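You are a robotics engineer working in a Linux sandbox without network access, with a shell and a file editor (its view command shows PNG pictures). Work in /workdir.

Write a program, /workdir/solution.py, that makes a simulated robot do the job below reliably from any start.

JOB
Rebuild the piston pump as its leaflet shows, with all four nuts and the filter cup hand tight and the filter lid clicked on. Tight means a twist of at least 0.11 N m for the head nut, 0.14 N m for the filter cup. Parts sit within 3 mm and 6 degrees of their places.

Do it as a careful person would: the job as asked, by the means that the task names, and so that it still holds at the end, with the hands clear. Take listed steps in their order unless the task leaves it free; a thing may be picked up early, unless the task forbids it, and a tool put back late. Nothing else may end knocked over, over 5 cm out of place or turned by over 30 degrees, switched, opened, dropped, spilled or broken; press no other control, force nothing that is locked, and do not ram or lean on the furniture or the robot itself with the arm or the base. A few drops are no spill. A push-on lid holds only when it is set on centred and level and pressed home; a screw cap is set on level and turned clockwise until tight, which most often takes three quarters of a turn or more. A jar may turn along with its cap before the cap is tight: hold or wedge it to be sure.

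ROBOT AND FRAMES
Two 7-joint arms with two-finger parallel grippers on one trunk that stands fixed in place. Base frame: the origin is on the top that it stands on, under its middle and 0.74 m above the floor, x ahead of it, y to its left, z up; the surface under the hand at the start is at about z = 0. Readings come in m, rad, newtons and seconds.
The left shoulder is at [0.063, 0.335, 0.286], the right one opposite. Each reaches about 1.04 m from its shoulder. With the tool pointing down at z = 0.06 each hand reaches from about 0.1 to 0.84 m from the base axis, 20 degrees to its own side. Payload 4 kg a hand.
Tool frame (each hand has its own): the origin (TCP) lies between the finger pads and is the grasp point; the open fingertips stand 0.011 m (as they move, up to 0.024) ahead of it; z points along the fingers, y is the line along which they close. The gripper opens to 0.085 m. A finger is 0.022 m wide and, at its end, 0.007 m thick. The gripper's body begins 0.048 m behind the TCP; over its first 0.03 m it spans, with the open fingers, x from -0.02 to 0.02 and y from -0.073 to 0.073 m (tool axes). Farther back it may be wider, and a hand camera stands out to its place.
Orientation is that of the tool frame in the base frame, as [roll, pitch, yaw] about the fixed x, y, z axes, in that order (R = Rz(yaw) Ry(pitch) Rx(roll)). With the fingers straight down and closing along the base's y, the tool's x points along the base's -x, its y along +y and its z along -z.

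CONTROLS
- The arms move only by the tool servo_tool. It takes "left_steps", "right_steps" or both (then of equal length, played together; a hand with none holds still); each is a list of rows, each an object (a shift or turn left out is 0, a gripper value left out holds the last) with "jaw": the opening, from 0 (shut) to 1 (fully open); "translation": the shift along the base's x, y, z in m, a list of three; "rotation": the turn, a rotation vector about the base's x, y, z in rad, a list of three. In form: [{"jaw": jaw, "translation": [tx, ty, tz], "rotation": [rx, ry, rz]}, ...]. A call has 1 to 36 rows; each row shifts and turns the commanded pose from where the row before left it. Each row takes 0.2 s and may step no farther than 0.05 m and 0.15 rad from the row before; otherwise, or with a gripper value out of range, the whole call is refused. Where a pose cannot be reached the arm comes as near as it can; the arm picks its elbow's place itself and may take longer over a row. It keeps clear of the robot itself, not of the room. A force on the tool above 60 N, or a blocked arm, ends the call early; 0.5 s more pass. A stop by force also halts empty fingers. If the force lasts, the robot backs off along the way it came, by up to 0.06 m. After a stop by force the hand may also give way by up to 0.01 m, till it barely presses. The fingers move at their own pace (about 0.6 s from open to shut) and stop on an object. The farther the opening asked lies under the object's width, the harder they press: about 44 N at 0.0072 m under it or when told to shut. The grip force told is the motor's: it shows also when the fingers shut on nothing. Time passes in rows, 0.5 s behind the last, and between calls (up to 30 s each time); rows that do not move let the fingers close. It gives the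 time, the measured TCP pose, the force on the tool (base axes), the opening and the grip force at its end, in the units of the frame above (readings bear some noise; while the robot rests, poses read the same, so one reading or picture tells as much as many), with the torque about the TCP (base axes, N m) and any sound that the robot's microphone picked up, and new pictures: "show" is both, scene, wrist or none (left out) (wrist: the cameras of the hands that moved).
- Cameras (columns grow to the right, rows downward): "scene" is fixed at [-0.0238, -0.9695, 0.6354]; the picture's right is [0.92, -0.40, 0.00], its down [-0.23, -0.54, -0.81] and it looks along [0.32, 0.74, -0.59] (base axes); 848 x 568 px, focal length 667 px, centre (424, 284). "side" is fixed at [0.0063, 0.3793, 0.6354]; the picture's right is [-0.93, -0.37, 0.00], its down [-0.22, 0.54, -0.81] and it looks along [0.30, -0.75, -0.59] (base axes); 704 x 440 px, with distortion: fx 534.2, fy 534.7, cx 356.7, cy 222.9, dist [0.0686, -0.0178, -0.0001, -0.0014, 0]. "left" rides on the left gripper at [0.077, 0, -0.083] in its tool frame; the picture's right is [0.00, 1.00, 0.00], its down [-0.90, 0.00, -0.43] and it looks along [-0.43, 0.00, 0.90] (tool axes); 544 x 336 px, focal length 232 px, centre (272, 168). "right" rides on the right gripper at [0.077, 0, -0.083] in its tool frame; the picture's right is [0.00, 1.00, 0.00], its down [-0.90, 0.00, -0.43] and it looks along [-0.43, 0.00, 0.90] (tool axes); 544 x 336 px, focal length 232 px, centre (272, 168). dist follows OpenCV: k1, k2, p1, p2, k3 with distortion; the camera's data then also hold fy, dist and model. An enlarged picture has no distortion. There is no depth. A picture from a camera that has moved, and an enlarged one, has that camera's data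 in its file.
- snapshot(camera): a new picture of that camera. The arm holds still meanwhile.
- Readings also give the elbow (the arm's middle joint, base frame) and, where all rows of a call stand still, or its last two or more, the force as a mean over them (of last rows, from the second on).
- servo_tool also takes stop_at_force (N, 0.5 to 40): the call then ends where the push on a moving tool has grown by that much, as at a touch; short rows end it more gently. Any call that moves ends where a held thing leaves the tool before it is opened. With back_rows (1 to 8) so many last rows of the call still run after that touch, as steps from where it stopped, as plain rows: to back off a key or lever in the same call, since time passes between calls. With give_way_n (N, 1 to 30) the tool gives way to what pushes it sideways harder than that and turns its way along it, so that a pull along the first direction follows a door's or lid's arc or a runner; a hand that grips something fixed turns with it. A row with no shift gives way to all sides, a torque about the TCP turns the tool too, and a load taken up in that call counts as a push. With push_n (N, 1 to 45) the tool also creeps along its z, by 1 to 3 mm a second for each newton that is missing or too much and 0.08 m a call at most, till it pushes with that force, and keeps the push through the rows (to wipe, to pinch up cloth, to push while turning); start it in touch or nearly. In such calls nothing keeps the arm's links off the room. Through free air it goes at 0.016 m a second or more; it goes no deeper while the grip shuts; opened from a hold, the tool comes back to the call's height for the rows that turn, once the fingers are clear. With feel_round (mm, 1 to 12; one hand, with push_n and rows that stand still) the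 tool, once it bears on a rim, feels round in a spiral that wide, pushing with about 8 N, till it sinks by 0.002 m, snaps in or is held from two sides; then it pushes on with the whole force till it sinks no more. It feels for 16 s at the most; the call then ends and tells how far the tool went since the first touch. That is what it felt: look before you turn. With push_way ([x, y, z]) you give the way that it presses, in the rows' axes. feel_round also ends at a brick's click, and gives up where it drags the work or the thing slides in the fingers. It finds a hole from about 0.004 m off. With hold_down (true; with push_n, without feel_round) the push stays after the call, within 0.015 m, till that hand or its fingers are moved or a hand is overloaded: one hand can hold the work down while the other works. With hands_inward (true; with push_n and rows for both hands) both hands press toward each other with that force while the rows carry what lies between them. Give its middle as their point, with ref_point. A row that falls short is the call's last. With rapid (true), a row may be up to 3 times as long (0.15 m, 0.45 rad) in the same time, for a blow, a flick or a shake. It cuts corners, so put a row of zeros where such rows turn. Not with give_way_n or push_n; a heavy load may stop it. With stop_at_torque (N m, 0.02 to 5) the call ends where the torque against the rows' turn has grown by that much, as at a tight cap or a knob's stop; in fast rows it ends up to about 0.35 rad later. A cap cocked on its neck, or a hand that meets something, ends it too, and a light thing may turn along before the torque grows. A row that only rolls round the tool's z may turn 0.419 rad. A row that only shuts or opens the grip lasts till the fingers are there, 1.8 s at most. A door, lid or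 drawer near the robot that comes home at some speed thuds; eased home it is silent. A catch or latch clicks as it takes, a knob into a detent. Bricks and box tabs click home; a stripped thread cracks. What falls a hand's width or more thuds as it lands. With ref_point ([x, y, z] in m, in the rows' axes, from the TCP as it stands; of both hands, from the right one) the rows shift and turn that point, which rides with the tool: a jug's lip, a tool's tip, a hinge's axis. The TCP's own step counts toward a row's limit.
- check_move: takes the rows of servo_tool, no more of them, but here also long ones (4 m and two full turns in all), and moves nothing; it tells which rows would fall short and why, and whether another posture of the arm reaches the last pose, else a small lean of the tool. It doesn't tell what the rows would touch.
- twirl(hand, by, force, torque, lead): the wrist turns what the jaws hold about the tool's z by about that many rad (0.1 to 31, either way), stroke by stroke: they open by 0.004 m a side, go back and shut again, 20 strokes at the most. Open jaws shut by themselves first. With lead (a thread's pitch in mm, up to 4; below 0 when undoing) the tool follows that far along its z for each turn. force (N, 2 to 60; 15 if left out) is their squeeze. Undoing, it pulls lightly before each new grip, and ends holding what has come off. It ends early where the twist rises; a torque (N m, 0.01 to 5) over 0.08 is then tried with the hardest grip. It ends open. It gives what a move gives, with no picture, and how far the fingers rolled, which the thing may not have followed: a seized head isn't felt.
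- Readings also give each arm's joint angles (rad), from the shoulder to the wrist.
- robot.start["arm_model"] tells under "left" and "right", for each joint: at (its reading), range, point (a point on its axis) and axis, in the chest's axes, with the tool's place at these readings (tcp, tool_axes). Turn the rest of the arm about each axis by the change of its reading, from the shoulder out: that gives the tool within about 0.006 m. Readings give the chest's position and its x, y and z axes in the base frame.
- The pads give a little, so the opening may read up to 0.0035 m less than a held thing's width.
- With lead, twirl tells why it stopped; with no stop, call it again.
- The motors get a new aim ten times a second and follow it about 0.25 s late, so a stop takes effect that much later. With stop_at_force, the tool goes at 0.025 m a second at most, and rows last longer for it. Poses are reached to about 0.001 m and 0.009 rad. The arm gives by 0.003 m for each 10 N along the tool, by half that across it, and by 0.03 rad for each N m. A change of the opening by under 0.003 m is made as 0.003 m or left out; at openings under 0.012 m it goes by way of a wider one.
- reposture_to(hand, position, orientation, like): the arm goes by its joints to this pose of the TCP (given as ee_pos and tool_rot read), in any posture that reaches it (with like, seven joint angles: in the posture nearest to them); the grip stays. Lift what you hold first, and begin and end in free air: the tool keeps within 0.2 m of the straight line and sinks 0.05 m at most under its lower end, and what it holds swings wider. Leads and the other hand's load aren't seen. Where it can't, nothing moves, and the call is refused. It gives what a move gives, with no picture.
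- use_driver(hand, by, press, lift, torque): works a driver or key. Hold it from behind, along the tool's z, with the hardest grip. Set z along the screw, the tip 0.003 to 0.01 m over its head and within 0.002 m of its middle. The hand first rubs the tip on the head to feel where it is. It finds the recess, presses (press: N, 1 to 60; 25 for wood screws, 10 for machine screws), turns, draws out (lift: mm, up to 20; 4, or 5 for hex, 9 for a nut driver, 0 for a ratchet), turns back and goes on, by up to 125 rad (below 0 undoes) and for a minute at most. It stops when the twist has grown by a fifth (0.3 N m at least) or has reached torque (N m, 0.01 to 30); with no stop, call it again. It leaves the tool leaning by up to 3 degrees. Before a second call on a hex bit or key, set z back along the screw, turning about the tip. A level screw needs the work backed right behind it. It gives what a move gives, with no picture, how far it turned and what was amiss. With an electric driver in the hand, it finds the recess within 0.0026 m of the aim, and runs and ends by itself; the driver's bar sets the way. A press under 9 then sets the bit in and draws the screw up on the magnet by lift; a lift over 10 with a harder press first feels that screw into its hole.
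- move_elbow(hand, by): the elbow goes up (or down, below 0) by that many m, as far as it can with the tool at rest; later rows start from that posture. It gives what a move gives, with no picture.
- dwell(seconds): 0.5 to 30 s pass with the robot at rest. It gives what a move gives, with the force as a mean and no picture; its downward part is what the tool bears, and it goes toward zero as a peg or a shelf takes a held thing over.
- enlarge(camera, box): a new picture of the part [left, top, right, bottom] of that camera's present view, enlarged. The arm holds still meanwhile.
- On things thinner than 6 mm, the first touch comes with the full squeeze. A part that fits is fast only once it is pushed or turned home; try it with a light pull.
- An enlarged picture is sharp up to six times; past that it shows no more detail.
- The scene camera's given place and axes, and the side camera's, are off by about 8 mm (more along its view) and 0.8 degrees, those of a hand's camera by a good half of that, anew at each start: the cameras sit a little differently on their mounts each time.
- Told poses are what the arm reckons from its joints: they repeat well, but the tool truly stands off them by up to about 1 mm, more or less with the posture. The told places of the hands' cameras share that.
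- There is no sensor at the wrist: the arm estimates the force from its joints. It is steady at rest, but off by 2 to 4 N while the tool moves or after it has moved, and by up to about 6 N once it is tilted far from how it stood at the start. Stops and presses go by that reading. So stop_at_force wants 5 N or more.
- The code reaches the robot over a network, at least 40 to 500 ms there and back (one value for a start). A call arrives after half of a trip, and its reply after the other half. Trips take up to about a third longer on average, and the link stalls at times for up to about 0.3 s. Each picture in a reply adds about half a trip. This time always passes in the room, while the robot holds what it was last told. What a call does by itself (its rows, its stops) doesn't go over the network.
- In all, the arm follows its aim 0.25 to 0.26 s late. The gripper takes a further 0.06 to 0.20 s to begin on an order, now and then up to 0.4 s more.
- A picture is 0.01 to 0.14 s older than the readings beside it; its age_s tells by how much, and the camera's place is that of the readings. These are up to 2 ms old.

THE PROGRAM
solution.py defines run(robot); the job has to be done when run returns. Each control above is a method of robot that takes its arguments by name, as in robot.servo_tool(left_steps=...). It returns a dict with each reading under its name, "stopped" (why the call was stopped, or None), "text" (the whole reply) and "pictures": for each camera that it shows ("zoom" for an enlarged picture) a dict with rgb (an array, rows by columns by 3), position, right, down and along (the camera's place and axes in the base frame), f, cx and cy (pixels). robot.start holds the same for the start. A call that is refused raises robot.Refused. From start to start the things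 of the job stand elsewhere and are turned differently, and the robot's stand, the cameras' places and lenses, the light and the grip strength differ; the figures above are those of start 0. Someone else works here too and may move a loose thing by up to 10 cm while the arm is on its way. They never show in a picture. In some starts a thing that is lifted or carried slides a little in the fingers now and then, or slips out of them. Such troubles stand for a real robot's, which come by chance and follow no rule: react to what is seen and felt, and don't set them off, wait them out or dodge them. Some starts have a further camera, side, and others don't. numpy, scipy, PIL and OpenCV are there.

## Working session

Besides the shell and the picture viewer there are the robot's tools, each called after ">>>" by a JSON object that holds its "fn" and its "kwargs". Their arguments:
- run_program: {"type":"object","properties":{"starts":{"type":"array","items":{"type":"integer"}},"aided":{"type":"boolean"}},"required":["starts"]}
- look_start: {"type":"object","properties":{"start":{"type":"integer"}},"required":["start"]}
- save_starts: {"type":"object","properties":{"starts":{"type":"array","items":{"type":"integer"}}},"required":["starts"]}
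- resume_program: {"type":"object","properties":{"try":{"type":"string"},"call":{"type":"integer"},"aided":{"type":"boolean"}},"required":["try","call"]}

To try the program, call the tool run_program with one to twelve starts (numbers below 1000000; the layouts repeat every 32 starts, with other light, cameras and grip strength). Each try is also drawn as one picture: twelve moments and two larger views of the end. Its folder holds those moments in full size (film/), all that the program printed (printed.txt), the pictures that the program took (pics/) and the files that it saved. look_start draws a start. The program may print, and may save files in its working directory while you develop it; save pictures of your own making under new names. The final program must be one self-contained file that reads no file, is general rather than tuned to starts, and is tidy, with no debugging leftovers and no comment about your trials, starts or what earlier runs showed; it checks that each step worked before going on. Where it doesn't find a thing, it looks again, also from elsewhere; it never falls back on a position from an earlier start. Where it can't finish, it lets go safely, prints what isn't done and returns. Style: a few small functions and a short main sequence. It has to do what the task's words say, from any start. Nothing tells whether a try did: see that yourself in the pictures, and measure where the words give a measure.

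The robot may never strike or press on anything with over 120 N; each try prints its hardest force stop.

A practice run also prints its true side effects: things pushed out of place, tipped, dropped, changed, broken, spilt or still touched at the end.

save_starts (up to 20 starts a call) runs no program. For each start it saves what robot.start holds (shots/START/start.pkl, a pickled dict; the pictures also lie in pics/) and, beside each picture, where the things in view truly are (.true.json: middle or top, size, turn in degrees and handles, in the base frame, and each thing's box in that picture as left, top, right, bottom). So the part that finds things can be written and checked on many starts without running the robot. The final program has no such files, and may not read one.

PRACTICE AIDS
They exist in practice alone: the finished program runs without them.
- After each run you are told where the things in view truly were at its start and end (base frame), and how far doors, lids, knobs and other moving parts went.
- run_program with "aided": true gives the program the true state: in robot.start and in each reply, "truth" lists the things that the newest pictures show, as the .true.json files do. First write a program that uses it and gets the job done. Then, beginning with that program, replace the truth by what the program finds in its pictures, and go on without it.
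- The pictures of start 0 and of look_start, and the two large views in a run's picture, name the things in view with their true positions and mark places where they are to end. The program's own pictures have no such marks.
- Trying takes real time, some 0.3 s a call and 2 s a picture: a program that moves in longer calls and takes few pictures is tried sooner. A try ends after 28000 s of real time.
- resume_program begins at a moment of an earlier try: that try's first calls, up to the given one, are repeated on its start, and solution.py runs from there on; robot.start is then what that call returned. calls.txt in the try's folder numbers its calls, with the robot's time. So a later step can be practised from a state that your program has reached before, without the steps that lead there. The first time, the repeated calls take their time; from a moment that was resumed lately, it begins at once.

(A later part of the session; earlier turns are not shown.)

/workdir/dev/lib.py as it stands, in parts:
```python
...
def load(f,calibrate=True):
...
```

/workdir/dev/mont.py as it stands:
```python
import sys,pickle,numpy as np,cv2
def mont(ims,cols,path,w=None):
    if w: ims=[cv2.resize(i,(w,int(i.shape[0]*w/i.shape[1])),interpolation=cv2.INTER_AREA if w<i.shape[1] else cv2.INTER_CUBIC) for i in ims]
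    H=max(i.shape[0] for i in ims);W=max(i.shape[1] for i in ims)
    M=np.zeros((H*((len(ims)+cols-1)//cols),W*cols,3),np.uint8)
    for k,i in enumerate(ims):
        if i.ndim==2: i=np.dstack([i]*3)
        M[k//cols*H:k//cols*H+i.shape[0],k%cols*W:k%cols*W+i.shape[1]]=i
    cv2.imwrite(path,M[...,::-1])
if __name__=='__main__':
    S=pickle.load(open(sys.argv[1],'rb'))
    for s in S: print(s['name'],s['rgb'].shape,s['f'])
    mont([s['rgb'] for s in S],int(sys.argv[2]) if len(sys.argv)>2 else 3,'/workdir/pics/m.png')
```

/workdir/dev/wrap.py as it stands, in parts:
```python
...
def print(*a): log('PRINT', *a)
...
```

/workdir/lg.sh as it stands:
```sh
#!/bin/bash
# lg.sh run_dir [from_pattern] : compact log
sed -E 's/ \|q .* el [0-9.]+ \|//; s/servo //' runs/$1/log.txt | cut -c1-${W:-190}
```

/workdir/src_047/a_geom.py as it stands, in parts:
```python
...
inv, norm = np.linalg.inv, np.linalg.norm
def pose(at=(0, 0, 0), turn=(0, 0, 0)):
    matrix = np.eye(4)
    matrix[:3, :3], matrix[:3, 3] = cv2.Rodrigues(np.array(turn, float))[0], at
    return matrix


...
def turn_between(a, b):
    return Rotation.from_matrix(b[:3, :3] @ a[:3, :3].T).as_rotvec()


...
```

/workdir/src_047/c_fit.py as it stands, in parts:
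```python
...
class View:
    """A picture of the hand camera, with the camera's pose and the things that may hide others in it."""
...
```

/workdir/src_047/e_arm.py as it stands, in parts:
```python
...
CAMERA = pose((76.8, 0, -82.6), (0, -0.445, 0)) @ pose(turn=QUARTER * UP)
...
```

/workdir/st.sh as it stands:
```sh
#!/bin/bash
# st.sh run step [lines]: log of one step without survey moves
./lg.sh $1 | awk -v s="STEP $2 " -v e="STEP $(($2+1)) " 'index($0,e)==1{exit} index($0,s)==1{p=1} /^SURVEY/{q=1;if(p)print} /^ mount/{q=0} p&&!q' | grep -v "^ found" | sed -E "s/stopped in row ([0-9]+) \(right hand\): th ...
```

>>> {"fn": "run_program", "kwargs": {"starts": [1013,1014,1018], "aided": true}}

```text
start 1013: the program ran to its end; ended at 570 s after 362 calls; force stops 0; side effects: none; picture: runs/053_start1013/film.png
truly, at the start (base frame, m): finned cylinder middle [0.191, 0.008, 0.022], turned -86.0 degrees; piston middle [0.49, 0.181, 0.033], turned -1.0 degrees; valve plate middle [0.431, 0.041, 0.016], turned -119.0 degrees; disc valve middle [0.404, -0.434, 0.008], turned 158.0 degrees; disc valve middle [0.46, -0.212, 0.008], turned 49.0 degrees; cylinder head middle [0.27, 0.096, 0.018], turned 96.0 degrees; pleated filter middle [0.216, -0.109, 0.013], turned 79.0 degrees; head nut middle [0.453, -0.426, 0.008], turned 60.0 degrees; head nut middle [0.326, -0.24, 0.008], turned -90.0 degrees; head nut middle [0.486, -0.437, 0.008], turned -91.0 degrees; head nut middle [0.486, -0.145, 0.008], turned -64.0 degrees; filter cup middle [0.386, -0.261, 0.015], turned -97.0 degrees; filter lid middle [0.015, -0.222, 0.009], turned -18.0 degrees; pump leaflet middle [0.614, -0.105, 0.133], turned -90.0 degrees; short plate rest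 middle [0.431, 0.041, 0.006], turned -119.0 degrees; pump crankcase middle [0.338, -0.105, 0.067], turned -90.0 degrees
truly, at the end (base frame, m): finned cylinder middle [0.33, -0.106, 0.072], turned -90.0 degrees; piston middle [0.33, -0.106, 0.057], turned -16.0 degrees; valve plate middle [0.127, 0.151, 0.004], turned -30.0 degrees; disc valve middle [0.404, -0.434, 0.008], turned 158.0 degrees; disc valve middle [0.46, -0.212, 0.008], turned 49.0 degrees; cylinder head middle [0.27, 0.096, 0.018], turned 96.0 degrees; pleated filter middle [0.216, -0.109, 0.013], turned 79.0 degrees; head nut middle [0.453, -0.426, 0.008], turned 60.0 degrees; head nut middle [0.326, -0.24, 0.008], turned -90.0 degrees; head nut middle [0.486, -0.437, 0.008], turned -91.0 degrees; head nut middle [0.486, -0.145, 0.008], turned -64.0 degrees; filter cup middle [0.386, -0.261, 0.015], turned -97.0 degrees; filter lid middle [0.015, -0.222, 0.009], turned -18.0 degrees; clutch drum middle [0.33, 0.65, 0.026], turned -90.0 degrees; short plate rest middle [0.433, 0.042, 0.006], turned -119.0 degrees; pump leaflet middle [0.614, -0.105, 0.133], turned -90.0 degrees

start 1014: the program ran to its end; ended at 431 s after 288 calls; force stops 0; side effects: pump valve1 is still touched; picture: runs/053_start1014/film.png
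truly, at the start (base frame, m): finned cylinder middle [0.276, 0.076, 0.022], turned 70.0 degrees; piston middle [0.463, -0.04, 0.033], turned -4.0 degrees; valve plate middle [0.388, 0.026, 0.016], turned -91.0 degrees; disc valve middle [0.485, -0.389, 0.008], turned -23.0 degrees; disc valve middle [0.197, -0.065, 0.008], turned 141.0 degrees; cylinder head middle [0.129, 0.015, 0.018], turned 53.0 degrees; pleated filter middle [0.45, -0.292, 0.013], turned 5.0 degrees; head nut middle [0.158, -0.192, 0.008], turned -73.0 degrees; head nut middle [0.448, -0.1, 0.008], turned 59.0 degrees; head nut middle [0.2, -0.193, 0.008], turned 17.0 degrees; head nut middle [0.236, -0.188, 0.008], turned -116.0 degrees; filter cup middle [0.441, -0.221, 0.015], turned 62.0 degrees; filter lid middle [0.344, -0.406, 0.009], turned -177.0 degrees; pump leaflet middle [0.604, -0.092, 0.133], turned -88.0 degrees; short plate rest middle [0.388, 0.026, 0.006], turned -91.0 degrees; pump crankcase middle [0.338, -0.105, 0.067], turned -90.0 degrees
truly, at the end (base frame, m): finned cylinder middle [0.331, -0.105, 0.072], turned 90.0 degrees; piston middle [0.331, -0.105, 0.057], turned 11.0 degrees; valve plate middle [0.331, -0.105, 0.098], turned -90.0 degrees; disc valve middle [0.37, -0.287, 0.008], turned -19.0 degrees; disc valve middle [0.332, -0.117, 0.107], turned 102.0 degrees; cylinder head middle [0.129, 0.015, 0.018], turned 53.0 degrees; pleated filter middle [0.45, -0.292, 0.013], turned 5.0 degrees; head nut middle [0.158, -0.192, 0.008], turned -73.0 degrees; head nut middle [0.448, -0.1, 0.008], turned 59.0 degrees; head nut middle [0.2, -0.193, 0.008], turned 17.0 degrees; head nut middle [0.236, -0.188, 0.008], turned -116.0 degrees; filter cup middle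 [0.441, -0.221, 0.015], turned 62.0 degrees; filter lid middle [0.344, -0.406, 0.009], turned -177.0 degrees; pump crankcase middle [0.338, -0.105, 0.067], turned -90.0 degrees; short plate rest middle [0.388, 0.026, 0.006], turned -91.0 degrees; pegged nut block middle [0.249, -0.274, 0.009], turned -99.0 degrees

start 1018: the program ran to its end; ended at 425 s after 211 calls; force stops 0; side effects: none; picture: runs/053_start1018/film.png
truly, at the start (base frame, m): finned cylinder middle [0.15, -0.207, 0.022], turned 43.0 degrees; piston middle [0.411, -0.286, 0.033], turned 119.0 degrees; valve plate middle [0.29, -0.231, 0.016], turned -54.0 degrees; disc valve middle [0.343, -0.526, 0.008], turned -66.0 degrees; disc valve middle [0.409, -0.633, 0.008], turned -159.0 degrees; cylinder head middle [0.112, -0.425, 0.018], turned 178.0 degrees; pleated filter middle [0.106, -0.632, 0.013], turned -127.0 degrees; head nut middle [0.456, -0.385, 0.008], turned 46.0 degrees; head nut middle [0.216, -0.365, 0.008], turned 45.0 degrees; head nut middle [0.365, -0.739, 0.008], turned 0.0 degrees; head nut middle [0.195, -0.439, 0.008], turned -96.0 degrees; filter cup middle [0.428, -0.573, 0.015], turned -176.0 degrees; filter lid middle [0.561, -0.693, 0.009], turned 2.0 degrees; pegged nut block middle [0.255, -0.595, 0.009], turned -90.0 degrees; spring bolt middle [0.298, -0.046, 0.018], turned -90.0 degrees; spring bolt middle [0.298, -0.002, 0.018], turned -90.0 degrees
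truly, at the end (base frame, m): finned cylinder middle [0.33, -0.406, 0.072], turned -90.0 degrees; piston middle [0.329, -0.406, 0.057], turned 144.0 degrees; valve plate middle [0.33, -0.405, 0.098], turned -90.0 degrees; disc valve middle [0.343, -0.526, 0.008], turned -66.0 degrees; disc valve middle [0.33, -0.417, 0.106], turned -139.0 degrees; cylinder head middle [0.112, -0.425, 0.018], turned 178.0 degrees; pleated filter middle [0.106, -0.632, 0.013], turned -127.0 degrees; head nut middle [0.456, -0.385, 0.008], turned 46.0 degrees; head nut middle [0.216, -0.365, 0.008], turned 45.0 degrees; head nut middle [0.365, -0.739, 0.008], turned 0.0 degrees; head nut middle [0.195, -0.439, 0.008], turned -96.0 degrees; filter cup middle [0.428, -0.573, 0.015], turned -176.0 degrees; filter lid middle [0.561, -0.693, 0.009], turned 2.0 degrees; pump crankcase middle [0.338, -0.405, 0.067], turned -90.0 degrees; pump leaflet middle [0.608, -0.413, 0.133], turned -90.0 degrees; short plate rest middle [0.291, -0.231, 0.006], turned -55.0 degrees
truly, parts that move: light switch rocker turns from -7 (shut) to 7 (open) degrees: 7 at the start, 7 to 7 on the way, 7 at the end
```

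```bash
cd /workdir && grep -E "calib|mount|STEP|PRINT|TRUE" runs/053_start1013/log.txt | cut -c1-230 | sed 's/  */ /g' | head -48; grep -B3 -m1 "calib fingers" runs/053_start1013/log.txt | cut -c1-200;  grep -B3 -m1 "calib fingers" runs/053_start1014/log.txt | cut -c1-200; grep -E "calib|mount" runs/053_start1014/log.txt | cut -c1-200
```

```text
 calib fingers 0.67 1
 calib [0. 0.01 0. ] -7.0 ['0.63', '0.42', '0.43', '0.44', '0.34', '0.58']
 mount [ 1.54 -0.93 -17.98] [-5.92 -4.36 -6.28] pump [ 329.82 -104.94 0. ] yaw -90.0 tilt [0. 0.]
STEP 0 finned cylinder call 36 real 111
 fit 2 recognise [189.88 8.8 -1.03] yaw 94.0 tilt [0. 0.] score 0.77 TRUE finned cylinder [191. 8. 22.] z [ 0. 44.]
 fit 3 measure_load [ 329.04 -158.5 143.95] yaw 90.0 tilt [ 0.02 -0.01] score 0.75 off [ 0.16 -0.76 -0.62] TRUE finned cylinder [ 330. -159. 167.] z [145. 189.]
 fit 4 measure_pump [ 329.08 -103.98 0. ] yaw -90.1 tilt [0. 0.] score 0.61 TRUE pump crankcase [ 338. -105. 67.] z [ 0. 134.]
 fit 5 measure_load [ 328.34 -103.05 137.36] yaw 89.9 tilt [ 0.42 -0.3 ] score 0.72 off [ 0.14 -0.69 -0.57] TRUE finned cylinder [ 329. -104. 160.] z [137. 182.]
 fit 6 measure_load [ 329.45 -104.27 137.6 ] yaw 89.9 tilt [-0.11 -0.22] score 0.73 off [ 0.14 -0.69 -0.56] TRUE finned cylinder [ 330. -105. 160.] z [138. 183.]
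 fit 7 measure_load [ 329.6 -103.91 138.12] yaw 89.9 tilt [-0.09 -0.2 ] score 0.73 off [ 0.13 -0.68 -0.57] TRUE finned cylinder [ 330. -105. 161.] z [139. 183.]
 fit 8 measure_load [ 328.56 -104.2 138.46] yaw 89.9 tilt [0.04 0.25] score 0.71 off [ 0.18 -0.67 -0.55] TRUE finned cylinder [ 329. -105. 161.] z [139. 183.]
 fit 9 measure_load [ 329.37 -103.81 129.66] yaw 89.9 tilt [0.13 0.27] score 0.72 off [ 0.15 -0.67 -0.54] TRUE finned cylinder [ 330. -105. 152.] z [130. 174.]
 fit 10 measure_load [ 329.43 -104.09 49.64] yaw 89.9 tilt [0.03 0. ] score 0.65 off [ 0.17 -0.57 -0.45] TRUE finned cylinder [ 330. -105. 72.] z [50. 94.]
 fit 11 measure_load [ 329.46 -103.59 54.89] yaw 89.9 tilt [0.04 0.05] score 0.69 off [ 0.16 -0.64 -0.53] TRUE finned cylinder [ 330. -105. 77.] z [ 55. 100.]
 fit 12 measure_load [ 328.91 -103.93 60.03] yaw 89.9 tilt [0.01 0.04] score 0.67 off [ 0.18 -0.65 -0.52] TRUE finned cylinder [ 329. -105. 83.] z [ 60. 105.]
 fit 13 measure_load [ 328.89 -104.17 51.61] yaw 89.9 tilt [0.05 0.1 ] score 0.70 off [ 0.16 -0.66 -0.52] TRUE finned cylinder [ 329. -105. 74.] z [52. 96.]
 fit 14 measure_load [ 329.33 -103.82 49.74] yaw 89.9 tilt [ 0.06 -0.05] score 0.66 off [ 0.16 -0.56 -0.42] TRUE finned cylinder [ 330. -105. 72.] z [50. 94.]
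 fit 15 measure_load [ 328.83 -104.32 54.1 ] yaw 90.0 tilt [ 0.03 -0.04] score 0.69 off [ 0.16 -0.65 -0.49] TRUE finned cylinder [ 330. -105. 76.] z [54. 99.]
 fit 16 measure_load [ 329.04 -104.56 49.66] yaw 89.9 tilt [ 0.03 -0.07] score 0.66 off [ 0.13 -0.57 -0.45] TRUE finned cylinder [ 330. -106. 72.] z [50. 94.]
 fit 17 measure_pump [ 329.44 -103.24 0. ] yaw -89.9 tilt [0. 0.] score 0.51 TRUE pump crankcase [ 338. -105. 67.] z [ 0. 134.]
 fit 18 seen_on_pump [ 329.15 -105.08 48.33] yaw -90.1 tilt [0. 0.] score 0.72 TRUE finned cylinder [ 330. -106. 72.] z [50. 94.]
STEP 1 piston call 81 real 190
 fit 19 recognise [488.84 182.61 1.15] yaw 3.7 tilt [0. 0.] score 0.57 TRUE piston [490. 181. 33.] z [ 0. 66.]
 fit 20 measure_load [ 327.89 -156.42 143.91] yaw -90.1 tilt [ 0.52 -0.04] score 0.60 off [ 0.13 -0.13 0.15] TRUE piston [ 329. -158. 177.] z [144. 210.]
 fit 21 measure_pump [ 329.52 -104.76 -0. ] yaw -89.9 tilt [0. 0.] score 0.55 TRUE pump crankcase [ 338. -105. 67.] z [ 0. 134.]
 fit 22 measure_load [ 329.99 -104.19 59.44] yaw -89.7 tilt [-0.13 -0.14] score 0.66 off [ 0.13 -0.09 0.15] TRUE piston [ 331. -106. 93.] z [ 59. 126.]
 fit 23 measure_load [ 329.75 -105.03 59.06] yaw -90.2 tilt [-0.12 -0.12] score 0.65 off [ 0.13 -0.09 0.15] TRUE piston [ 330. -107. 92.] z [ 59. 125.]
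 fit 24 measure_load [ 329.78 -104.65 51.41] yaw -90.2 tilt [-0.09 -0.15] score 0.63 off [ 0.15 -0.09 0.15] TRUE piston [ 330. -106. 84.] z [ 51. 117.]
 fit 25 measure_load [ 329.66 -104.96 40.81] yaw -90.2 tilt [0.05 0.23] score 0.62 off [ 0.16 -0.1 0.15] TRUE piston [ 330. -106. 74.] z [ 41. 107.]
 fit 26 measure_pump [ 329.6 -104.54 0. ] yaw -90.0 tilt [0. 0.] score 0.52 TRUE piston [ 330. -106. 57.] z [24. 90.]
 fit 27 seen_on_pump [ 329.54 -105.74 23.22] yaw -90.3 tilt [0. 0.] score 0.87 TRUE finned cylinder [ 330. -106. 72.] z [50. 94.]
STEP 2 valve plate call 108 real 238
 fit 28 recognise [430.49 42.23 11.63] yaw 61.5 tilt [0. 0.] score 0.82 TRUE valve plate [431. 41. 16.] z [12. 20.]
 fit 29 recognise [435.94 39.53 11.42] yaw 61.3 tilt [0. 0.] score 0.80 TRUE valve plate [436. 39. 16.] z [12. 20.]
 fit 30 recognise [439.83 46.02 11.42] yaw 63.2 tilt [0. 0.] score 0.83 TRUE valve plate [441. 46. 16.] z [12. 20.]
 fit 31 recognise [449.79 41.44 11.41] yaw 65.8 tilt [0. 0.] score 0.80 TRUE valve plate [451. 41. 16.] z [12. 20.]
PRINT Trouble: the valve plate could not be gripped.
 mount [ 1.54 -0.93 -17.98] [-5.92 -4.36 -6.28] pump [ 330.14 -105.07 -0. ] yaw -89.9 tilt [0. 0.]
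 fit 32 recognise [454.81 48.42 11.09] yaw 66.3 tilt [0. 0.] score 0.84 TRUE valve plate [456. 49. 16.] z [12. 20.]
 fit 33 measure_load [329.18 -50.06 144.04] yaw 89.8 tilt [0.06 0.05] score 0.84 off [-0.1 0.34 -0.11] TRUE valve plate [330. -50. 149.] z [145. 153.]
 fit 34 measure_pump [ 329.26 -106.1 -0. ] yaw -90.0 tilt [0. 0.] score 0.56 TRUE piston [ 330. -106. 57.] z [24. 90.]
 fit 35 measure_load [ 328.9 -106.4 138.12] yaw 89.7 tilt [0.06 0.15] score 0.83 off [-0.07 0.31 -0.12] TRUE valve plate [ 330. -106. 143.] z [139. 147.]
 fit 36 measure_load [ 329.01 -105.72 130. ] yaw 89.8 tilt [0.03 0.23] score 0.82 off [-0.07 0.31 -0.13] TRUE valve plate [ 330. -105. 135.] z [131. 139.]
 fit 37 measure_load [ 329.39 -106.01 93.43] yaw 89.8 tilt [-0.03 -0.01] score 0.83 off [-0.09 0.3 0.01] TRUE valve plate [ 330. -106. 98.] z [ 94. 102.]
 fit 38 measure_load [ 329.38 -105.98 97.89] yaw 89.8 tilt [-0.04 0.03] score 0.84 off [-0.08 0.26 -0.01] TRUE valve plate [ 330. -106. 103.] z [ 99. 107.]
 fit 39 measure_load [ 329.57 -106.14 93.55] yaw 89.8 tilt [-0.04 0.02] score 0.83 off [-0.1 0.26 0.01] TRUE valve plate [ 330. -106. 98.] z [ 94. 102.]
 fit 40 measure_load [ 329.56 -105.85 98.01] yaw 89.8 tilt [-0.05 0.07] score 0.83 off [-0.07 0.26 -0.01] TRUE valve plate [ 330. -105. 103.] z [ 99. 107.]
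 fit 41 measure_load [ 329.74 -105.93 93.41] yaw 89.8 tilt [-0.02 0.06] score 0.83 off [-0.04 0.28 -0.02] TRUE valve plate [ 330. -105. 98.] z [ 94. 102.]
  #30 43.9 servo 15  [ 324.9 -107.7  205.7] F [1.2, 1.6, 0.2] Mz 0.0 w 85.3 0.0 |q [ 0.52  0.23 -0.21  1.96  0.06  0.96 -0.07] el 0.696 |
  #33 48.1 servo 16  [ 326.2 -108.3  250.8] F [0.6, 0.8, 0.5] Mz -0.14 w 85.3 0.1 |q [ 0.74  0.15  0.05  1.88 -0.01  1.1  -1.99] el 0.7019 |
  #35 49.7 servo 2  [ 326.2 -108.4  250.4] F [0.9, 0.7, 0.2] Mz -0.15 w 14.4 0.0 |q [ 0.74  0.15  0.05  1.88 -0.01  1.1  -1.99] el 0.702 |
 calib fingers 0.67 1
  #30 42.9 servo 15  [ 324.3 -109.5  204.9] F [0.3, -0.8, -0.2] Mz 0.05 w 85.3 0.1 |q [ 0.51  0.22 -0.22  1.97  0.06  0.95 -0.06] el 0.6961 |
  #33 46.8 servo 15  [ 325.3 -110.9  250.3] F [0.0, -0.5, -1.7] Mz -0.21 w 85.3 0.0 |q [ 0.72  0.15  0.04  1.89 -0.    1.1  -1.99] el 0.7021 |
  #35 48.5 servo 2  [ 325.2 -111.   250. ] F [0.0, -0.6, -1.7] Mz -0.21 w 15.1 0.0 |q [ 0.72  0.15  0.04  1.89 -0.    1.1  -1.99] el 0.7021 |
 calib fingers 0.71 1
 calib fingers 0.71 1
 calib [0. 0. 0.] -4.6 ['0.65', '0.67', '0.58', '0.52', '0.56', '0.60', '0.61']
 mount [ -0.7   -4.7  -15.14] [-6.29  3.28 -2.51] pump [ 330.36 -104.7     0.  ] yaw -89.9 tilt [0. 0.]
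 mount [ -0.7   -4.7  -15.14] [-6.29  3.28 -2.51] pump [ 330.03 -104.54   -0.  ] yaw -89.9 tilt [0. 0.]
```

```bash
cd /workdir/dev && cat > oc5.py <<'EOF'
from lib import *
for f in sorted(glob.glob('/workdir/shots/*/start.pkl'),key=lambda f:int(f.split('/')[3])):
    S=pickle.load(open(f,'rb')); out=[]
    for side in ('right','left'):
        p=S['pictures'][side]; told=View(p,np.eye(4)).told
        tool=pose(np.array(S[side+'_ee_pos'])*1e3,Rotation.from_euler('xyz',S[side+'_tool_rot']).as_rotvec())
        c=inv(CAMERA)@inv(tool)@told; out.append('%s %s f %.1f'%(c[:3,3],turn_between(np.eye(4),c)*1e3,p['f']))
    print(f.split('/')[3],*out,p['rgb'].shape)
EOF
python oc5.py | sed 's/  */ /g'
```

```text
0 [ 0.93 -0.63 -0.08] [-0.71 1.73 0.34] f 232.5 [-1. -0.64 -0.97] [-0.4 2.02 -0.1 ] f 232.5 (336, 544, 3)
1 [-0.58 0.36 0.17] [-0.8 1.97 -0.63] f 232.5 [0.57 0.54 0.03] [-0.4 1.05 1.49] f 232.5 (336, 544, 3)
2 [ 1.02 -0.72 -0.12] [ 1.84 -0.25 -1.8 ] f 232.5 [-0.68 -0.92 -1.32] [ 2.06 1.39 -1.22] f 232.5 (336, 544, 3)
3 [-0.83 -0.41 -0.08] [-1.7 -1.71 2.39] f 232.5 [-0.18 1.22 0.08] [-1.69 0.01 1.44] f 232.5 (336, 544, 3)
4 [ 0.89 -0.21 -0.07] [1.41 1.65 0.57] f 232.5 [ 0.1 -0.91 -0.88] [1.93 1.51 0.27] f 232.5 (336, 544, 3)
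5 [ 0.01 -0.59 -0.39] [-1.39 -0.46 -2.6 ] f 232.5 [-0.83 0.52 -0.64] [-1.16 -1.46 -1.65] f 232.5 (336, 544, 3)
6 [-0.09 -0.73 -0.2 ] [-0.27 -1.33 -0.51] f 232.5 [-1.14 0.53 -0.41] [-0.04 -1.95 -1.04] f 232.5 (336, 544, 3)
7 [0.28 0.63 0.3 ] [-0.13 1.36 1.79] f 232.5 [ 0.91 0.02 -0.82] [-0.01 0.57 1.27] f 232.5 (336, 544, 3)
8 [ 1.1 -0.31 -0.04] [ 1.17 -0.22 -1.52] f 232.5 [-0.23 -0.83 -1.06] [ 2.06 -0.54 0.49] f 232.5 (336, 544, 3)
9 [ 0.33 -0.46 -0.44] [-1.7 0.65 -1.37] f 232.5 [-0.84 -0.05 -0.74] [-2.36 -0.54 -1.1 ] f 232.5 (336, 544, 3)
10 [-0.76 0.58 0.33] [1.2 1.01 1.12] f 232.5 [ 0.96 1.03 -0.06] [0.36 0.12 0.07] f 232.5 (336, 544, 3)
11 [-0.67 -0.27 -0.13] [0.94 1.87 0.48] f 232.5 [-0.28 1.35 -0.19] [0.15 2.71 0.21] f 232.5 (336, 544, 3)
12 [1.19 0.09 0.04] [0.63 0.86 0.89] f 232.5 [ 0.1 -0.96 -1.23] [ 0.27 1.08 -0.12] f 232.5 (336, 544, 3)
13 [ 0.71 -0.13 0.27] [-1.07 1.47 1.34] f 232.5 [ 0.1 -1.04 -0.83] [-1.12 1.63 1.56] f 232.5 (336, 544, 3)
14 [-0.72 -0.72 -0.12] [-2.24 -1.98 0.36] f 232.5 [-0.48 1.03 -0.06] [-1.74 -2.19 0.27] f 232.5 (336, 544, 3)
15 [-0.77 0.28 0.58] [-0.4 -0.02 1.73] f 232.5 [ 0.81 0.89 -0.24] [-0.13 0.27 -0.14] f 232.5 (336, 544, 3)
16 [-0.23 0.85 0.24] [2.4 0.49 0.27] f 232.5 [ 0.91 0.3 -0.63] [ 2.28 0.7 -0. ] f 232.5 (336, 544, 3)
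17 [ 0.01 -0.99 -0.25] [-0.18 -0.37 1.92] f 232.5 [-1.45 0.35 -0.28] [-0.4 0.8 -0.06] f 232.5 (336, 544, 3)
18 [-0.81 0.62 0.24] [ 1.51 0.5 -1.98] f 232.5 [ 0.69 0.86 -0.09] [ 0.69 1.54 -1.5 ] f 232.5 (336, 544, 3)
19 [0.2 1.09 0.74] [ 0.27 0.14 -2.58] f 232.5 [ 1.49 -0.11 -0.78] [ 0.62 -0.3 -3.12] f 232.5 (336, 544, 3)
20 [-1.1 -0.67 -0.21] [-0.27 0.96 -2.08] f 232.5 [-0.48 1.25 -0.29] [ 0.63 1.11 -1.92] f 232.5 (336, 544, 3)
21 [0.47 0.49 0.13] [ 0.85 -2.49 -0.88] f 232.5 [ 0.4 -0.34 -1. ] [ 1.6 -2.1 -1.36] f 232.5 (336, 544, 3)
22 [-1.13 0.4 0.24] [ 2.27 0.06 -1. ] f 232.5 [0.65 1.38 0.05] [ 0.97 1.16 -1.03] f 232.5 (336, 544, 3)
23 [-0.02 0.79 0.04] [ 1.99 -0.25 2.21] f 232.5 [ 1.01 0.62 -0.37] [1.3 1.22 3.22] f 232.5 (336, 544, 3)
24 [-0.96 -0.59 -0.23] [ 0.75 0.12 -0.95] f 232.5 [-1.3 1.02 -0.29] [1.39 0.16 0.13] f 232.5 (336, 544, 3)
25 [-0.37 0.94 0.5 ] [ 0.35 -0.23 -0.79] f 232.5 [ 1.19 0.22 -0.61] [-1.28 -1.81 0.1 ] f 232.5 (336, 544, 3)
26 [0.82 0.36 0.17] [2.06 2.22 0.73] f 232.5 [ 0.52 -0.96 -1.23] [1.08 0.34 0.48] f 232.5 (336, 544, 3)
27 [ 0.46 -1.21 -0.25] [-1.25 -1.33 -0.11] f 232.5 [-1.21 -0.22 -0.58] [-0.58 -1.45 -0.87] f 232.5 (336, 544, 3)
28 [ 0.95 -0.84 -0.01] [ 1.18 -0.46 0.45] f 232.5 [-0.73 -0.78 -1.15] [0.85 0.56 0.92] f 232.5 (336, 544, 3)
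29 [-0.6 -0.54 -0.03] [-0.71 0.21 -2. ] f 232.5 [-0.95 1.03 -0.06] [ 0.05 0.09 -0.75] f 232.5 (336, 544, 3)
30 [1.17 0.19 0.31] [-0.94 -0.63 0.89] f 232.5 [ 0.99 -1. -1.14] [-0.82 -0.11 1.19] f 232.5 (336, 544, 3)
31 [ 0.99 -0.27 0.09] [0.81 0.29 1.02] f 232.5 [-0.3 -1.01 -1.37] [ 0.18 -1.59 0.73] f 232.5 (336, 544, 3)
1013 [ 0.01 -1.04 6.59] [-0.22 -1.77 0.05] f 232.5 [-1.2 -0.1 -0.71] [ 1.52 -0.7 0.02] f 232.5 (336, 544, 3)
1014 [-0.81 0.38 4.45] [0.39 1.23 0.11] f 232.5 [ 0.6 0.76 -0.19] [-0.09 0.57 0.73] f 232.5 (336, 544, 3)
1018 [ 0.18 -0.9 -0.43] [-0.8 0.69 1.23] f 232.5 [-0.93 0.22 -0.61] [-0.61 -1.22 -0.71] f 232.5 (336, 544, 3)
```

>>> {"fn": "save_starts", "kwargs": {"starts": [5000,5001,5002,5003,5004,5005,5006,5007,5008,5009,5010,5011,5012,5013,5014,5015,5016,5017,5018,5019]}}

```text
shots/5000: start.pkl, pics/000_scene.true.json, pics/000_right.true.json, pics/000_left.true.json, pics/000_side.true.json
shots/5001: start.pkl, pics/000_scene.true.json, pics/000_right.true.json, pics/000_left.true.json, pics/000_side.true.json
shots/5002: start.pkl, pics/000_scene.true.json, pics/000_right.true.json, pics/000_left.true.json, pics/000_side.true.json
shots/5003: start.pkl, pics/000_scene.true.json, pics/000_right.true.json, pics/000_left.true.json, pics/000_side.true.json
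shots/5004: start.pkl, pics/000_scene.true.json, pics/000_right.true.json, pics/000_left.true.json, pics/000_side.true.json
shots/5005: start.pkl, pics/000_scene.true.json, pics/000_right.true.json, pics/000_left.true.json, pics/000_side.true.json
shots/5006: start.pkl, pics/000_scene.true.json, pics/000_right.true.json, pics/000_left.true.json, pics/000_side.true.json
shots/5007: start.pkl, pics/000_scene.true.json, pics/000_right.true.json, pics/000_left.true.json, pics/000_side.true.json
shots/5008: start.pkl, pics/000_scene.true.json, pics/000_right.true.json, pics/000_left.true.json, pics/000_side.true.json
shots/5009: start.pkl, pics/000_scene.true.json, pics/000_right.true.json, pics/000_left.true.json, pics/000_side.true.json
shots/5010: start.pkl, pics/000_scene.true.json, pics/000_right.true.json, pics/000_left.true.json, pics/000_side.true.json
shots/5011: start.pkl, pics/000_scene.true.json, pics/000_right.true.json, pics/000_left.true.json, pics/000_side.true.json
shots/5012: start.pkl, pics/000_scene.true.json, pics/000_right.true.json, pics/000_left.true.json, pics/000_side.true.json
shots/5013: start.pkl, pics/000_scene.true.json, pics/000_right.true.json, pics/000_left.true.json, pics/000_side.true.json
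shots/5014: start.pkl, pics/000_scene.true.json, pics/000_right.true.json, pics/000_left.true.json, pics/000_side.true.json
shots/5015: start.pkl, pics/000_scene.true.json, pics/000_right.true.json, pics/000_left.true.json, pics/000_side.true.json
shots/5016: start.pkl, pics/000_scene.true.json, pics/000_right.true.json, pics/000_left.true.json, pics/000_side.true.json
shots/5017: start.pkl, pics/000_scene.true.json, pics/000_right.true.json, pics/000_left.true.json, pics/000_side.true.json
shots/5018: start.pkl, pics/000_scene.true.json, pics/000_right.true.json, pics/000_left.true.json, pics/000_side.true.json
shots/5019: start.pkl, pics/000_scene.true.json, pics/000_right.true.json, pics/000_left.true.json, pics/000_side.true.json
```

>>> {"fn": "save_starts", "kwargs": {"starts": [5020,5021,5022,5023,5024,5025,5026,5027,5028,5029,5030,5031,5032,5033,5034,5035,5036,5037,5038,5039]}}

```text
shots/5020: start.pkl, pics/000_scene.true.json, pics/000_right.true.json, pics/000_left.true.json, pics/000_side.true.json
shots/5021: start.pkl, pics/000_scene.true.json, pics/000_right.true.json, pics/000_left.true.json, pics/000_side.true.json
shots/5022: start.pkl, pics/000_scene.true.json, pics/000_right.true.json, pics/000_left.true.json, pics/000_side.true.json
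shots/5023: start.pkl, pics/000_scene.true.json, pics/000_right.true.json, pics/000_left.true.json, pics/000_side.true.json
shots/5024: start.pkl, pics/000_scene.true.json, pics/000_right.true.json, pics/000_left.true.json, pics/000_side.true.json
shots/5025: start.pkl, pics/000_scene.true.json, pics/000_right.true.json, pics/000_left.true.json, pics/000_side.true.json
shots/5026: start.pkl, pics/000_scene.true.json, pics/000_right.true.json, pics/000_left.true.json, pics/000_side.true.json
shots/5027: start.pkl, pics/000_scene.true.json, pics/000_right.true.json, pics/000_left.true.json, pics/000_side.true.json
shots/5028: start.pkl, pics/000_scene.true.json, pics/000_right.true.json, pics/000_left.true.json, pics/000_side.true.json
shots/5029: start.pkl, pics/000_scene.true.json, pics/000_right.true.json, pics/000_left.true.json, pics/000_side.true.json
shots/5030: start.pkl, pics/000_scene.true.json, pics/000_right.true.json, pics/000_left.true.json, pics/000_side.true.json
shots/5031: start.pkl, pics/000_scene.true.json, pics/000_right.true.json, pics/000_left.true.json, pics/000_side.true.json
shots/5032: start.pkl, pics/000_scene.true.json, pics/000_right.true.json, pics/000_left.true.json, pics/000_side.true.json
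shots/5033: start.pkl, pics/000_scene.true.json, pics/000_right.true.json, pics/000_left.true.json, pics/000_side.true.json
shots/5034: start.pkl, pics/000_scene.true.json, pics/000_right.true.json, pics/000_left.true.json, pics/000_side.true.json
shots/5035: start.pkl, pics/000_scene.true.json, pics/000_right.true.json, pics/000_left.true.json, pics/000_side.true.json
shots/5036: start.pkl, pics/000_scene.true.json, pics/000_right.true.json, pics/000_left.true.json, pics/000_side.true.json
shots/5037: start.pkl, pics/000_scene.true.json, pics/000_right.true.json, pics/000_left.true.json, pics/000_side.true.json
shots/5038: start.pkl, pics/000_scene.true.json, pics/000_right.true.json, pics/000_left.true.json, pics/000_side.true.json
shots/5039: start.pkl, pics/000_scene.true.json, pics/000_right.true.json, pics/000_left.true.json, pics/000_side.true.json
```

>>> {"fn": "save_starts", "kwargs": {"starts": [5040,5041,5042,5043,5044,5045,5046,5047,5048,5049,5050,5051,5052,5053,5054,5055,5056,5057,5058,5059]}}

```text
shots/5040: start.pkl, pics/000_scene.true.json, pics/000_right.true.json, pics/000_left.true.json, pics/000_side.true.json
shots/5041: start.pkl, pics/000_scene.true.json, pics/000_right.true.json, pics/000_left.true.json, pics/000_side.true.json
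shots/5042: start.pkl, pics/000_scene.true.json, pics/000_right.true.json, pics/000_left.true.json, pics/000_side.true.json
shots/5043: start.pkl, pics/000_scene.true.json, pics/000_right.true.json, pics/000_left.true.json, pics/000_side.true.json
shots/5044: start.pkl, pics/000_scene.true.json, pics/000_right.true.json, pics/000_left.true.json, pics/000_side.true.json
shots/5045: start.pkl, pics/000_scene.true.json, pics/000_right.true.json, pics/000_left.true.json, pics/000_side.true.json
shots/5046: start.pkl, pics/000_scene.true.json, pics/000_right.true.json, pics/000_left.true.json, pics/000_side.true.json
shots/5047: start.pkl, pics/000_scene.true.json, pics/000_right.true.json, pics/000_left.true.json, pics/000_side.true.json
shots/5048: start.pkl, pics/000_scene.true.json, pics/000_right.true.json, pics/000_left.true.json, pics/000_side.true.json
shots/5049: start.pkl, pics/000_scene.true.json, pics/000_right.true.json, pics/000_left.true.json, pics/000_side.true.json
shots/5050: start.pkl, pics/000_scene.true.json, pics/000_right.true.json, pics/000_left.true.json, pics/000_side.true.json
shots/5051: start.pkl, pics/000_scene.true.json, pics/000_right.true.json, pics/000_left.true.json, pics/000_side.true.json
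shots/5052: start.pkl, pics/000_scene.true.json, pics/000_right.true.json, pics/000_left.true.json, pics/000_side.true.json
shots/5053: start.pkl, pics/000_scene.true.json, pics/000_right.true.json, pics/000_left.true.json, pics/000_side.true.json
shots/5054: start.pkl, pics/000_scene.true.json, pics/000_right.true.json, pics/000_left.true.json, pics/000_side.true.json
shots/5055: start.pkl, pics/000_scene.true.json, pics/000_right.true.json, pics/000_left.true.json, pics/000_side.true.json
shots/5056: start.pkl, pics/000_scene.true.json, pics/000_right.true.json, pics/000_left.true.json, pics/000_side.true.json
shots/5057: start.pkl, pics/000_scene.true.json, pics/000_right.true.json, pics/000_left.true.json, pics/000_side.true.json
shots/5058: start.pkl, pics/000_scene.true.json, pics/000_right.true.json, pics/000_left.true.json, pics/000_side.true.json
shots/5059: start.pkl, pics/000_scene.true.json, pics/000_right.true.json, pics/000_left.true.json, pics/000_side.true.json
```

>>> {"fn": "save_starts", "kwargs": {"starts": [5060,5061,5062,5063,5064,5065,5066,5067,5068,5069,5070,5071,5072,5073,5074,5075,5076,5077,5078,5079]}}

```text
shots/5060: start.pkl, pics/000_scene.true.json, pics/000_right.true.json, pics/000_left.true.json, pics/000_side.true.json
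shots/5061: start.pkl, pics/000_scene.true.json, pics/000_right.true.json, pics/000_left.true.json, pics/000_side.true.json
shots/5062: start.pkl, pics/000_scene.true.json, pics/000_right.true.json, pics/000_left.true.json, pics/000_side.true.json
shots/5063: start.pkl, pics/000_scene.true.json, pics/000_right.true.json, pics/000_left.true.json, pics/000_side.true.json
shots/5064: start.pkl, pics/000_scene.true.json, pics/000_right.true.json, pics/000_left.true.json, pics/000_side.true.json
shots/5065: start.pkl, pics/000_scene.true.json, pics/000_right.true.json, pics/000_left.true.json, pics/000_side.true.json
shots/5066: start.pkl, pics/000_scene.true.json, pics/000_right.true.json, pics/000_left.true.json, pics/000_side.true.json
shots/5067: start.pkl, pics/000_scene.true.json, pics/000_right.true.json, pics/000_left.true.json, pics/000_side.true.json
shots/5068: start.pkl, pics/000_scene.true.json, pics/000_right.true.json, pics/000_left.true.json, pics/000_side.true.json
shots/5069: start.pkl, pics/000_scene.true.json, pics/000_right.true.json, pics/000_left.true.json, pics/000_side.true.json
shots/5070: start.pkl, pics/000_scene.true.json, pics/000_right.true.json, pics/000_left.true.json, pics/000_side.true.json
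shots/5071: start.pkl, pics/000_scene.true.json, pics/000_right.true.json, pics/000_left.true.json, pics/000_side.true.json
shots/5072: start.pkl, pics/000_scene.true.json, pics/000_right.true.json, pics/000_left.true.json, pics/000_side.true.json
shots/5073: start.pkl, pics/000_scene.true.json, pics/000_right.true.json, pics/000_left.true.json, pics/000_side.true.json
shots/5074: start.pkl, pics/000_scene.true.json, pics/000_right.true.json, pics/000_left.true.json, pics/000_side.true.json
shots/5075: start.pkl, pics/000_scene.true.json, pics/000_right.true.json, pics/000_left.true.json, pics/000_side.true.json
shots/5076: start.pkl, pics/000_scene.true.json, pics/000_right.true.json, pics/000_left.true.json, pics/000_side.true.json
shots/5077: start.pkl, pics/000_scene.true.json, pics/000_right.true.json, pics/000_left.true.json, pics/000_side.true.json
shots/5078: start.pkl, pics/000_scene.true.json, pics/000_right.true.json, pics/000_left.true.json, pics/000_side.true.json
shots/5079: start.pkl, pics/000_scene.true.json, pics/000_right.true.json, pics/000_left.true.json, pics/000_side.true.json
```

```bash
cd /workdir; W=200 ./st.sh 053_start1018 1 60 | cut -c1-210; grep -n "PRINT" runs/053_start1018/log.txt runs/053_start1014/log.txt | cut -c1-150
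```

```text
STEP 1 piston call 64 real 200
 #66 145.7 4 [ 409.8 -286.5 168.6] F [0.1, 0.8, 0.1] Mz -0.09 w 49.7 0.1
 #67 148.7 1 sf14 [ 409.6 -283.8 132.6] F [-0.1, -0.9, 2.2] Mz 0.07 w 49.7 0.0
 fit hover piston [ 409.51 -285.64 0. ] yaw 3.6 tilt [0. 0.] moved [-0.41 -0.77 0. ] score 0.51 SIDE 0 ['0.51', '0.09', '0.13']
 fit 10 recognise [ 409.84 -286.13 1.76] yaw 8.0 tilt [0. 0.] score 0.59 TRUE piston [ 411. -286. 33.] z [ 0. 66.]
 #70 154.3 2 sf12 [ 410.5 -285.5 96.8] F [0.5, -0.4, 0.5] Mz 0.12 w 49.7 0.0
 #71 156.3 6 sf8 [ 410.3 -285.7 71.9] F [0.4, 1.0, 1.0] Mz 0.15 w 49.7 0.1
 #72 157.8 2 [ 410.3 -285.4 72.6] F [0.2, 0.4, 1.3] Mz 0.07 w 37.7 26.9
 #74 160.0 3 [ 410.2 -285.5 112.5] F [0.3, 0.6, -2.0] Mz -0.09 w 37.7 27.1
 #76 162.9 8 [ 330.2 -353.8 222.3] F [1.0, 1.0, -0.5] Mz 0.02 w 25.5 0.1 heard: thud stopped in row 8 (right hand): the held thing left the tool; the commanded pose is now the measured one
PRINT Trouble: the piston left the fingers.
SURVEY
 mount [-1.86 2.35 4.32] [-4.08 -0.97 -1. ] pump [ 329.43 -404.63 -0. ] yaw -89.9 tilt [0. 0.]
 #111 255.4 20 [ 313. -290.8 160.8] F [0.0, 0.4, 1.5] Mz 0.06 w 50.4 0.1
 #112 258.8 2 sf14 [ 314.3 -291.2 99.7] F [-0.8, 0.2, 1.6] Mz 0.12 w 50.4 0.2
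 fit hover piston [ 355.42 -264.35 18.9 ] yaw -57.4 tilt [-48.25 -30.91] moved [-1.08 -0.94 0. ] score 0.42 SIDE 1 ['0.12', '0.42', '0.14']
 fit 11 recognise [ 355.88 -263.83 20.13] yaw -57.2 tilt [-48.15 -31.06] score 0.50 TRUE piston [ 329. -282. 19.] z [-7. 45.]
 #115 262.8 2 sf12 [ 313.5 -292.8 64.2] F [0.9, 0.3, 1.0] Mz 0.06 w 50.4 0.2
 #116 264.9 6 sf8 [ 313.6 -291.8 40.3] F [-0.5, -0.8, 5.6] Mz -0.02 w 50.4 0.6
 #117 266.5 2 [ 314.2 -291.9 42.4] F [-1.0, -2.3, 11.1] Mz -0.08 w 37.2 27.0
 #119 268.6 3 [ 313.9 -292. 80. ] F [0.7, 0.9, -1.6] Mz -0.16 w 37.2 26.7
 fit 12 measure_load [ 355.62 -264.71 55.66] yaw -116.8 tilt [-48.26 -30.88] score 0.43 off [ 0.33 0.29 -0.11] TRUE piston [ 329. -283. 56.] z [29. 82.]
 fit 13 measure_load [ 355.41 -264.63 55.68] yaw -102.0 tilt [-48.19 -31. ] score 0.40 off [ 0.19 0.27 -0.16] TRUE piston [ 329. -283. 56.] z [29. 82.]
 fit 14 measure_load [ 355.5 -264.59 55.65] yaw -109.2 tilt [-48.21 -30.96] score 0.42 off [ 0.26 0.34 -0.17] TRUE piston [ 329. -283. 56.] z [29. 82.]
 fit 15 measure_load [ 355.36 -264.7 55.7 ] yaw -49.5 tilt [-48.2 -30.98] score 0.39 off [ 0.13 0.22 -0.28] TRUE piston [ 329. -283. 56.] z [29. 82.]
 fit 16 measure_load [ 355.61 -264.72 55.66] yaw -116.1 tilt [-48.26 -30.88] score 0.42 off [ 0.32 0.28 -0.11] TRUE piston [ 329. -283. 56.] z [29. 82.]
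 fit 17 measure_load [ 355.62 -264.71 55.66] yaw -116.8 tilt [-48.26 -30.88] score 0.43 off [ 0.33 0.29 -0.11] TRUE piston [ 329. -283. 56.] z [29. 82.]
 fit 18 measure_load [ 355.56 -264.68 55.65] yaw -115.8 tilt [-48.24 -30.92] score 0.42 off [ 0.3 0.28 -0.12] TRUE piston [ 329. -283. 56.] z [29. 82.]
 fit 19 measure_load [ 355.73 -264.82 55.61] yaw -124.4 tilt [-48.32 -30.79] score 0.43 off [ 0.39 0.26 -0.08] TRUE piston [ 329. -283. 56.] z [29. 82.]
 fit 20 measure_load [ 355.68 -264.82 55.62] yaw -121.0 tilt [-48.3 -30.81] score 0.43 off [ 0.36 0.24 -0.11] TRUE piston [ 329. -283. 56.] z [29. 82.]
 fit 21 measure_load [ 355.59 -264.68 55.64] yaw -119.6 tilt [-48.23 -30.93] score 0.43 off [ 0.33 0.28 -0.11] TRUE piston [ 329. -283. 56.] z [29. 82.]
 fit 22 measure_load [ 355.45 -264.66 54.99] yaw -158.9 tilt [-48.14 -31.06] score 0.45 off [ 0.27 0.18 -0.09] TRUE piston [ 329. -283. 56.] z [29. 82.]
 fit 23 measure_load [ 355.61 -264.71 55.21] yaw -151.4 tilt [-48.2 -30.97] score 0.46 off [ 0.38 0.21 -0.06] TRUE piston [ 329. -283. 56.] z [29. 82.]
 fit 24 measure_load [ 355.67 -264.95 51.31] yaw -121.4 tilt [-48.26 -30.87] score 0.23 off [ 0.38 0.06 -4.41] TRUE piston [ 329. -283. 56.] z [29. 82.]
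 fit 25 measure_load [ 355.37 -264.43 52.47] yaw -175.6 tilt [-47.95 -31.13] score 0.29 off [ 0.36 0.35 -0.14] TRUE piston [ 329. -283. 56.] z [29. 82.]
 fit 26 measure_load [ 355.57 -264.48 49.61] yaw -174.1 tilt [-48.04 -31.05] score 0.27 off [ 0.48 0.37 -3.39] TRUE piston [ 329. -283. 56.] z [29. 82.]
 fit 27 measure_load [ 355.44 -264.39 50.01] yaw -171.8 tilt [-48.09 -31.06] score 0.26 off [ 0.3 0.45 -3.88] TRUE piston [ 329. -283. 56.] z [29. 82.]
 fit 28 measure_load [ 354.97 -264.29 45.19] yaw -178.5 tilt [-47.22 -31.01] score 0.27 off [ 0.6 0.59 -2.31] TRUE piston [ 329. -283. 56.] z [29. 82.]
 #123 276.9 20 [ 489.2 -144.2 192.2] F [0.5, 0.7, -1.7] Mz 0.05 w 37.2 26.6
 #124 282.8 3 sf14 [ 489.5 -145. 67. ] F [0.0, 0.7, 0.4] Mz 0.1 w 37.2 27.3
 fit 29 measure_load [ 488.48 -195.7 43.95] yaw -71.4 tilt [ 0.14 57.29] score 0.44 off [-0.07 -0.43 -0.14] TRUE piston [ 489. -163. 43.] z [17. 70.]
 fit 30 measure_load [ 488.51 -195.65 43.95] yaw -72.7 tilt [ 0.15 57.29] score 0.41 off [-0.04 -0.37 -0.17] TRUE piston [ 489. -163. 43.] z [17. 70.]
 fit 31 measure_load [ 488.61 -195.33 47.16] yaw -72.2 tilt [ 0.11 57.29] score 0.25 off [ 0.02 -0.06 3.05] TRUE piston [ 489. -163. 43.] z [17. 70.]
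 fit 32 measure_load [ 488.38 -195.5 44.09] yaw -80.0 tilt [ 0.22 57.29] score 0.38 off [-0.11 -0.23 -0.35] TRUE piston [ 489. -163. 43.] z [17. 70.]
 fit 33 measure_load [ 488.5 -195.7 43.96] yaw -71.4 tilt [ 0.14 57.29] score 0.44 off [-0.06 -0.42 -0.14] TRUE piston [ 489. -163. 43.] z [17. 70.]
 fit 34 measure_load [ 488.48 -195.7 43.95] yaw -71.4 tilt [ 0.14 57.29] score 0.44 off [-0.07 -0.43 -0.14] TRUE piston [ 489. -163. 43.] z [17. 70.]
 fit 35 measure_load [ 488.42 -195.68 43.95] yaw -72.0 tilt [ 0.17 57.29] score 0.43 off [-0.1 -0.41 -0.15] TRUE piston [ 489. -163. 43.] z [17. 70.]
 fit 36 measure_load [ 488.51 -195.73 43.93] yaw -68.9 tilt [ 0.14 57.29] score 0.44 off [-0.05 -0.45 -0.11] TRUE piston [ 489. -163. 43.] z [17. 70.]
 fit 37 measure_load [ 488.5 -195.72 43.94] yaw -70.1 tilt [ 0.14 57.29] score 0.44 off [-0.07 -0.44 -0.13] TRUE piston [ 489. -163. 43.] z [17. 70.]
 fit 38 measure_load [ 488.46 -195.71 43.94] yaw -70.5 tilt [ 0.16 57.29] score 0.44 off [-0.08 -0.43 -0.13] TRUE piston [ 489. -163. 43.] z [17. 70.]
 fit 39 measure_load [ 488.53 -195.66 43.46] yaw 48.1 tilt [ 0.08 57.3 ] score 0.47 off [-0.08 -0.38 -0.09] TRUE piston [ 489. -163. 43.] z [17. 70.]
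 fit 40 measure_load [ 488.65 -195.68 43.53] yaw 28.8 tilt [ 0.03 57.3 ] score 0.46 off [-0.01 -0.4 -0.09] TRUE piston [ 489. -163. 43.] z [17. 70.]
 fit 41 measure_load [ 488.18 -195.32 39.67] yaw -73.5 tilt [ 0.16 57.29] score 0.22 off [-0.36 -0.04 -4.48] TRUE piston [ 489. -163. 43.] z [17. 70.]
 fit 42 measure_load [ 488.62 -195.99 36.68] yaw 88.1 tilt [ 0.05 57.11] score 0.24 off [-0.01 -0.87 -2.97] TRUE piston [ 489. -163. 43.] z [17. 70.]
 fit 43 measure_load [ 489.24 -194.8 30.34] yaw 89.2 tilt [-0.11 55.66] score 0.23 off [ 0.45 -0.97 -1.31] TRUE piston [ 489. -163. 43.] z [17. 70.]
 fit 44 measure_load [ 489.24 -194.4 29.08] yaw 89.3 tilt [-0.12 55.28] score 0.24 off [ 0.45 -0.91 -1.28] TRUE piston [ 489. -163. 43.] z [17. 70.]
 fit 45 measure_load [ 488.73 -194.85 30.27] yaw 89.3 tilt [ 0.05 55.74] score 0.19 off [ 0.1 -0.94 -1.7 ] TRUE piston [ 489. -163. 43.] z [17. 70.]
 #126 287.9 14 sf9 [ 489.7 -144.5 42.5] F [-1.5, 0.2, 5.3] Mz 0.21 w 37.2 27.5
 #127 289.8 2 [ 489.8 -144.7 42.4] F [-0.5, 0.6, 1.1] Mz 0.2 w 46.3 0.0
 #128 292.0 7 [ 489.4 -144.8 100.3] F [0.1, -0.6, 0.3] Mz -0.07 w 46.0 0.1
runs/053_start1018/log.txt:71:PRINT Trouble: the piston left the fingers.
runs/053_start1014/log.txt:161:PRINT Trouble: the disc valve does not go into its place.
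runs/053_start1014/log.txt:204:PRINT Trouble: the disc valve does not go into its place.
```

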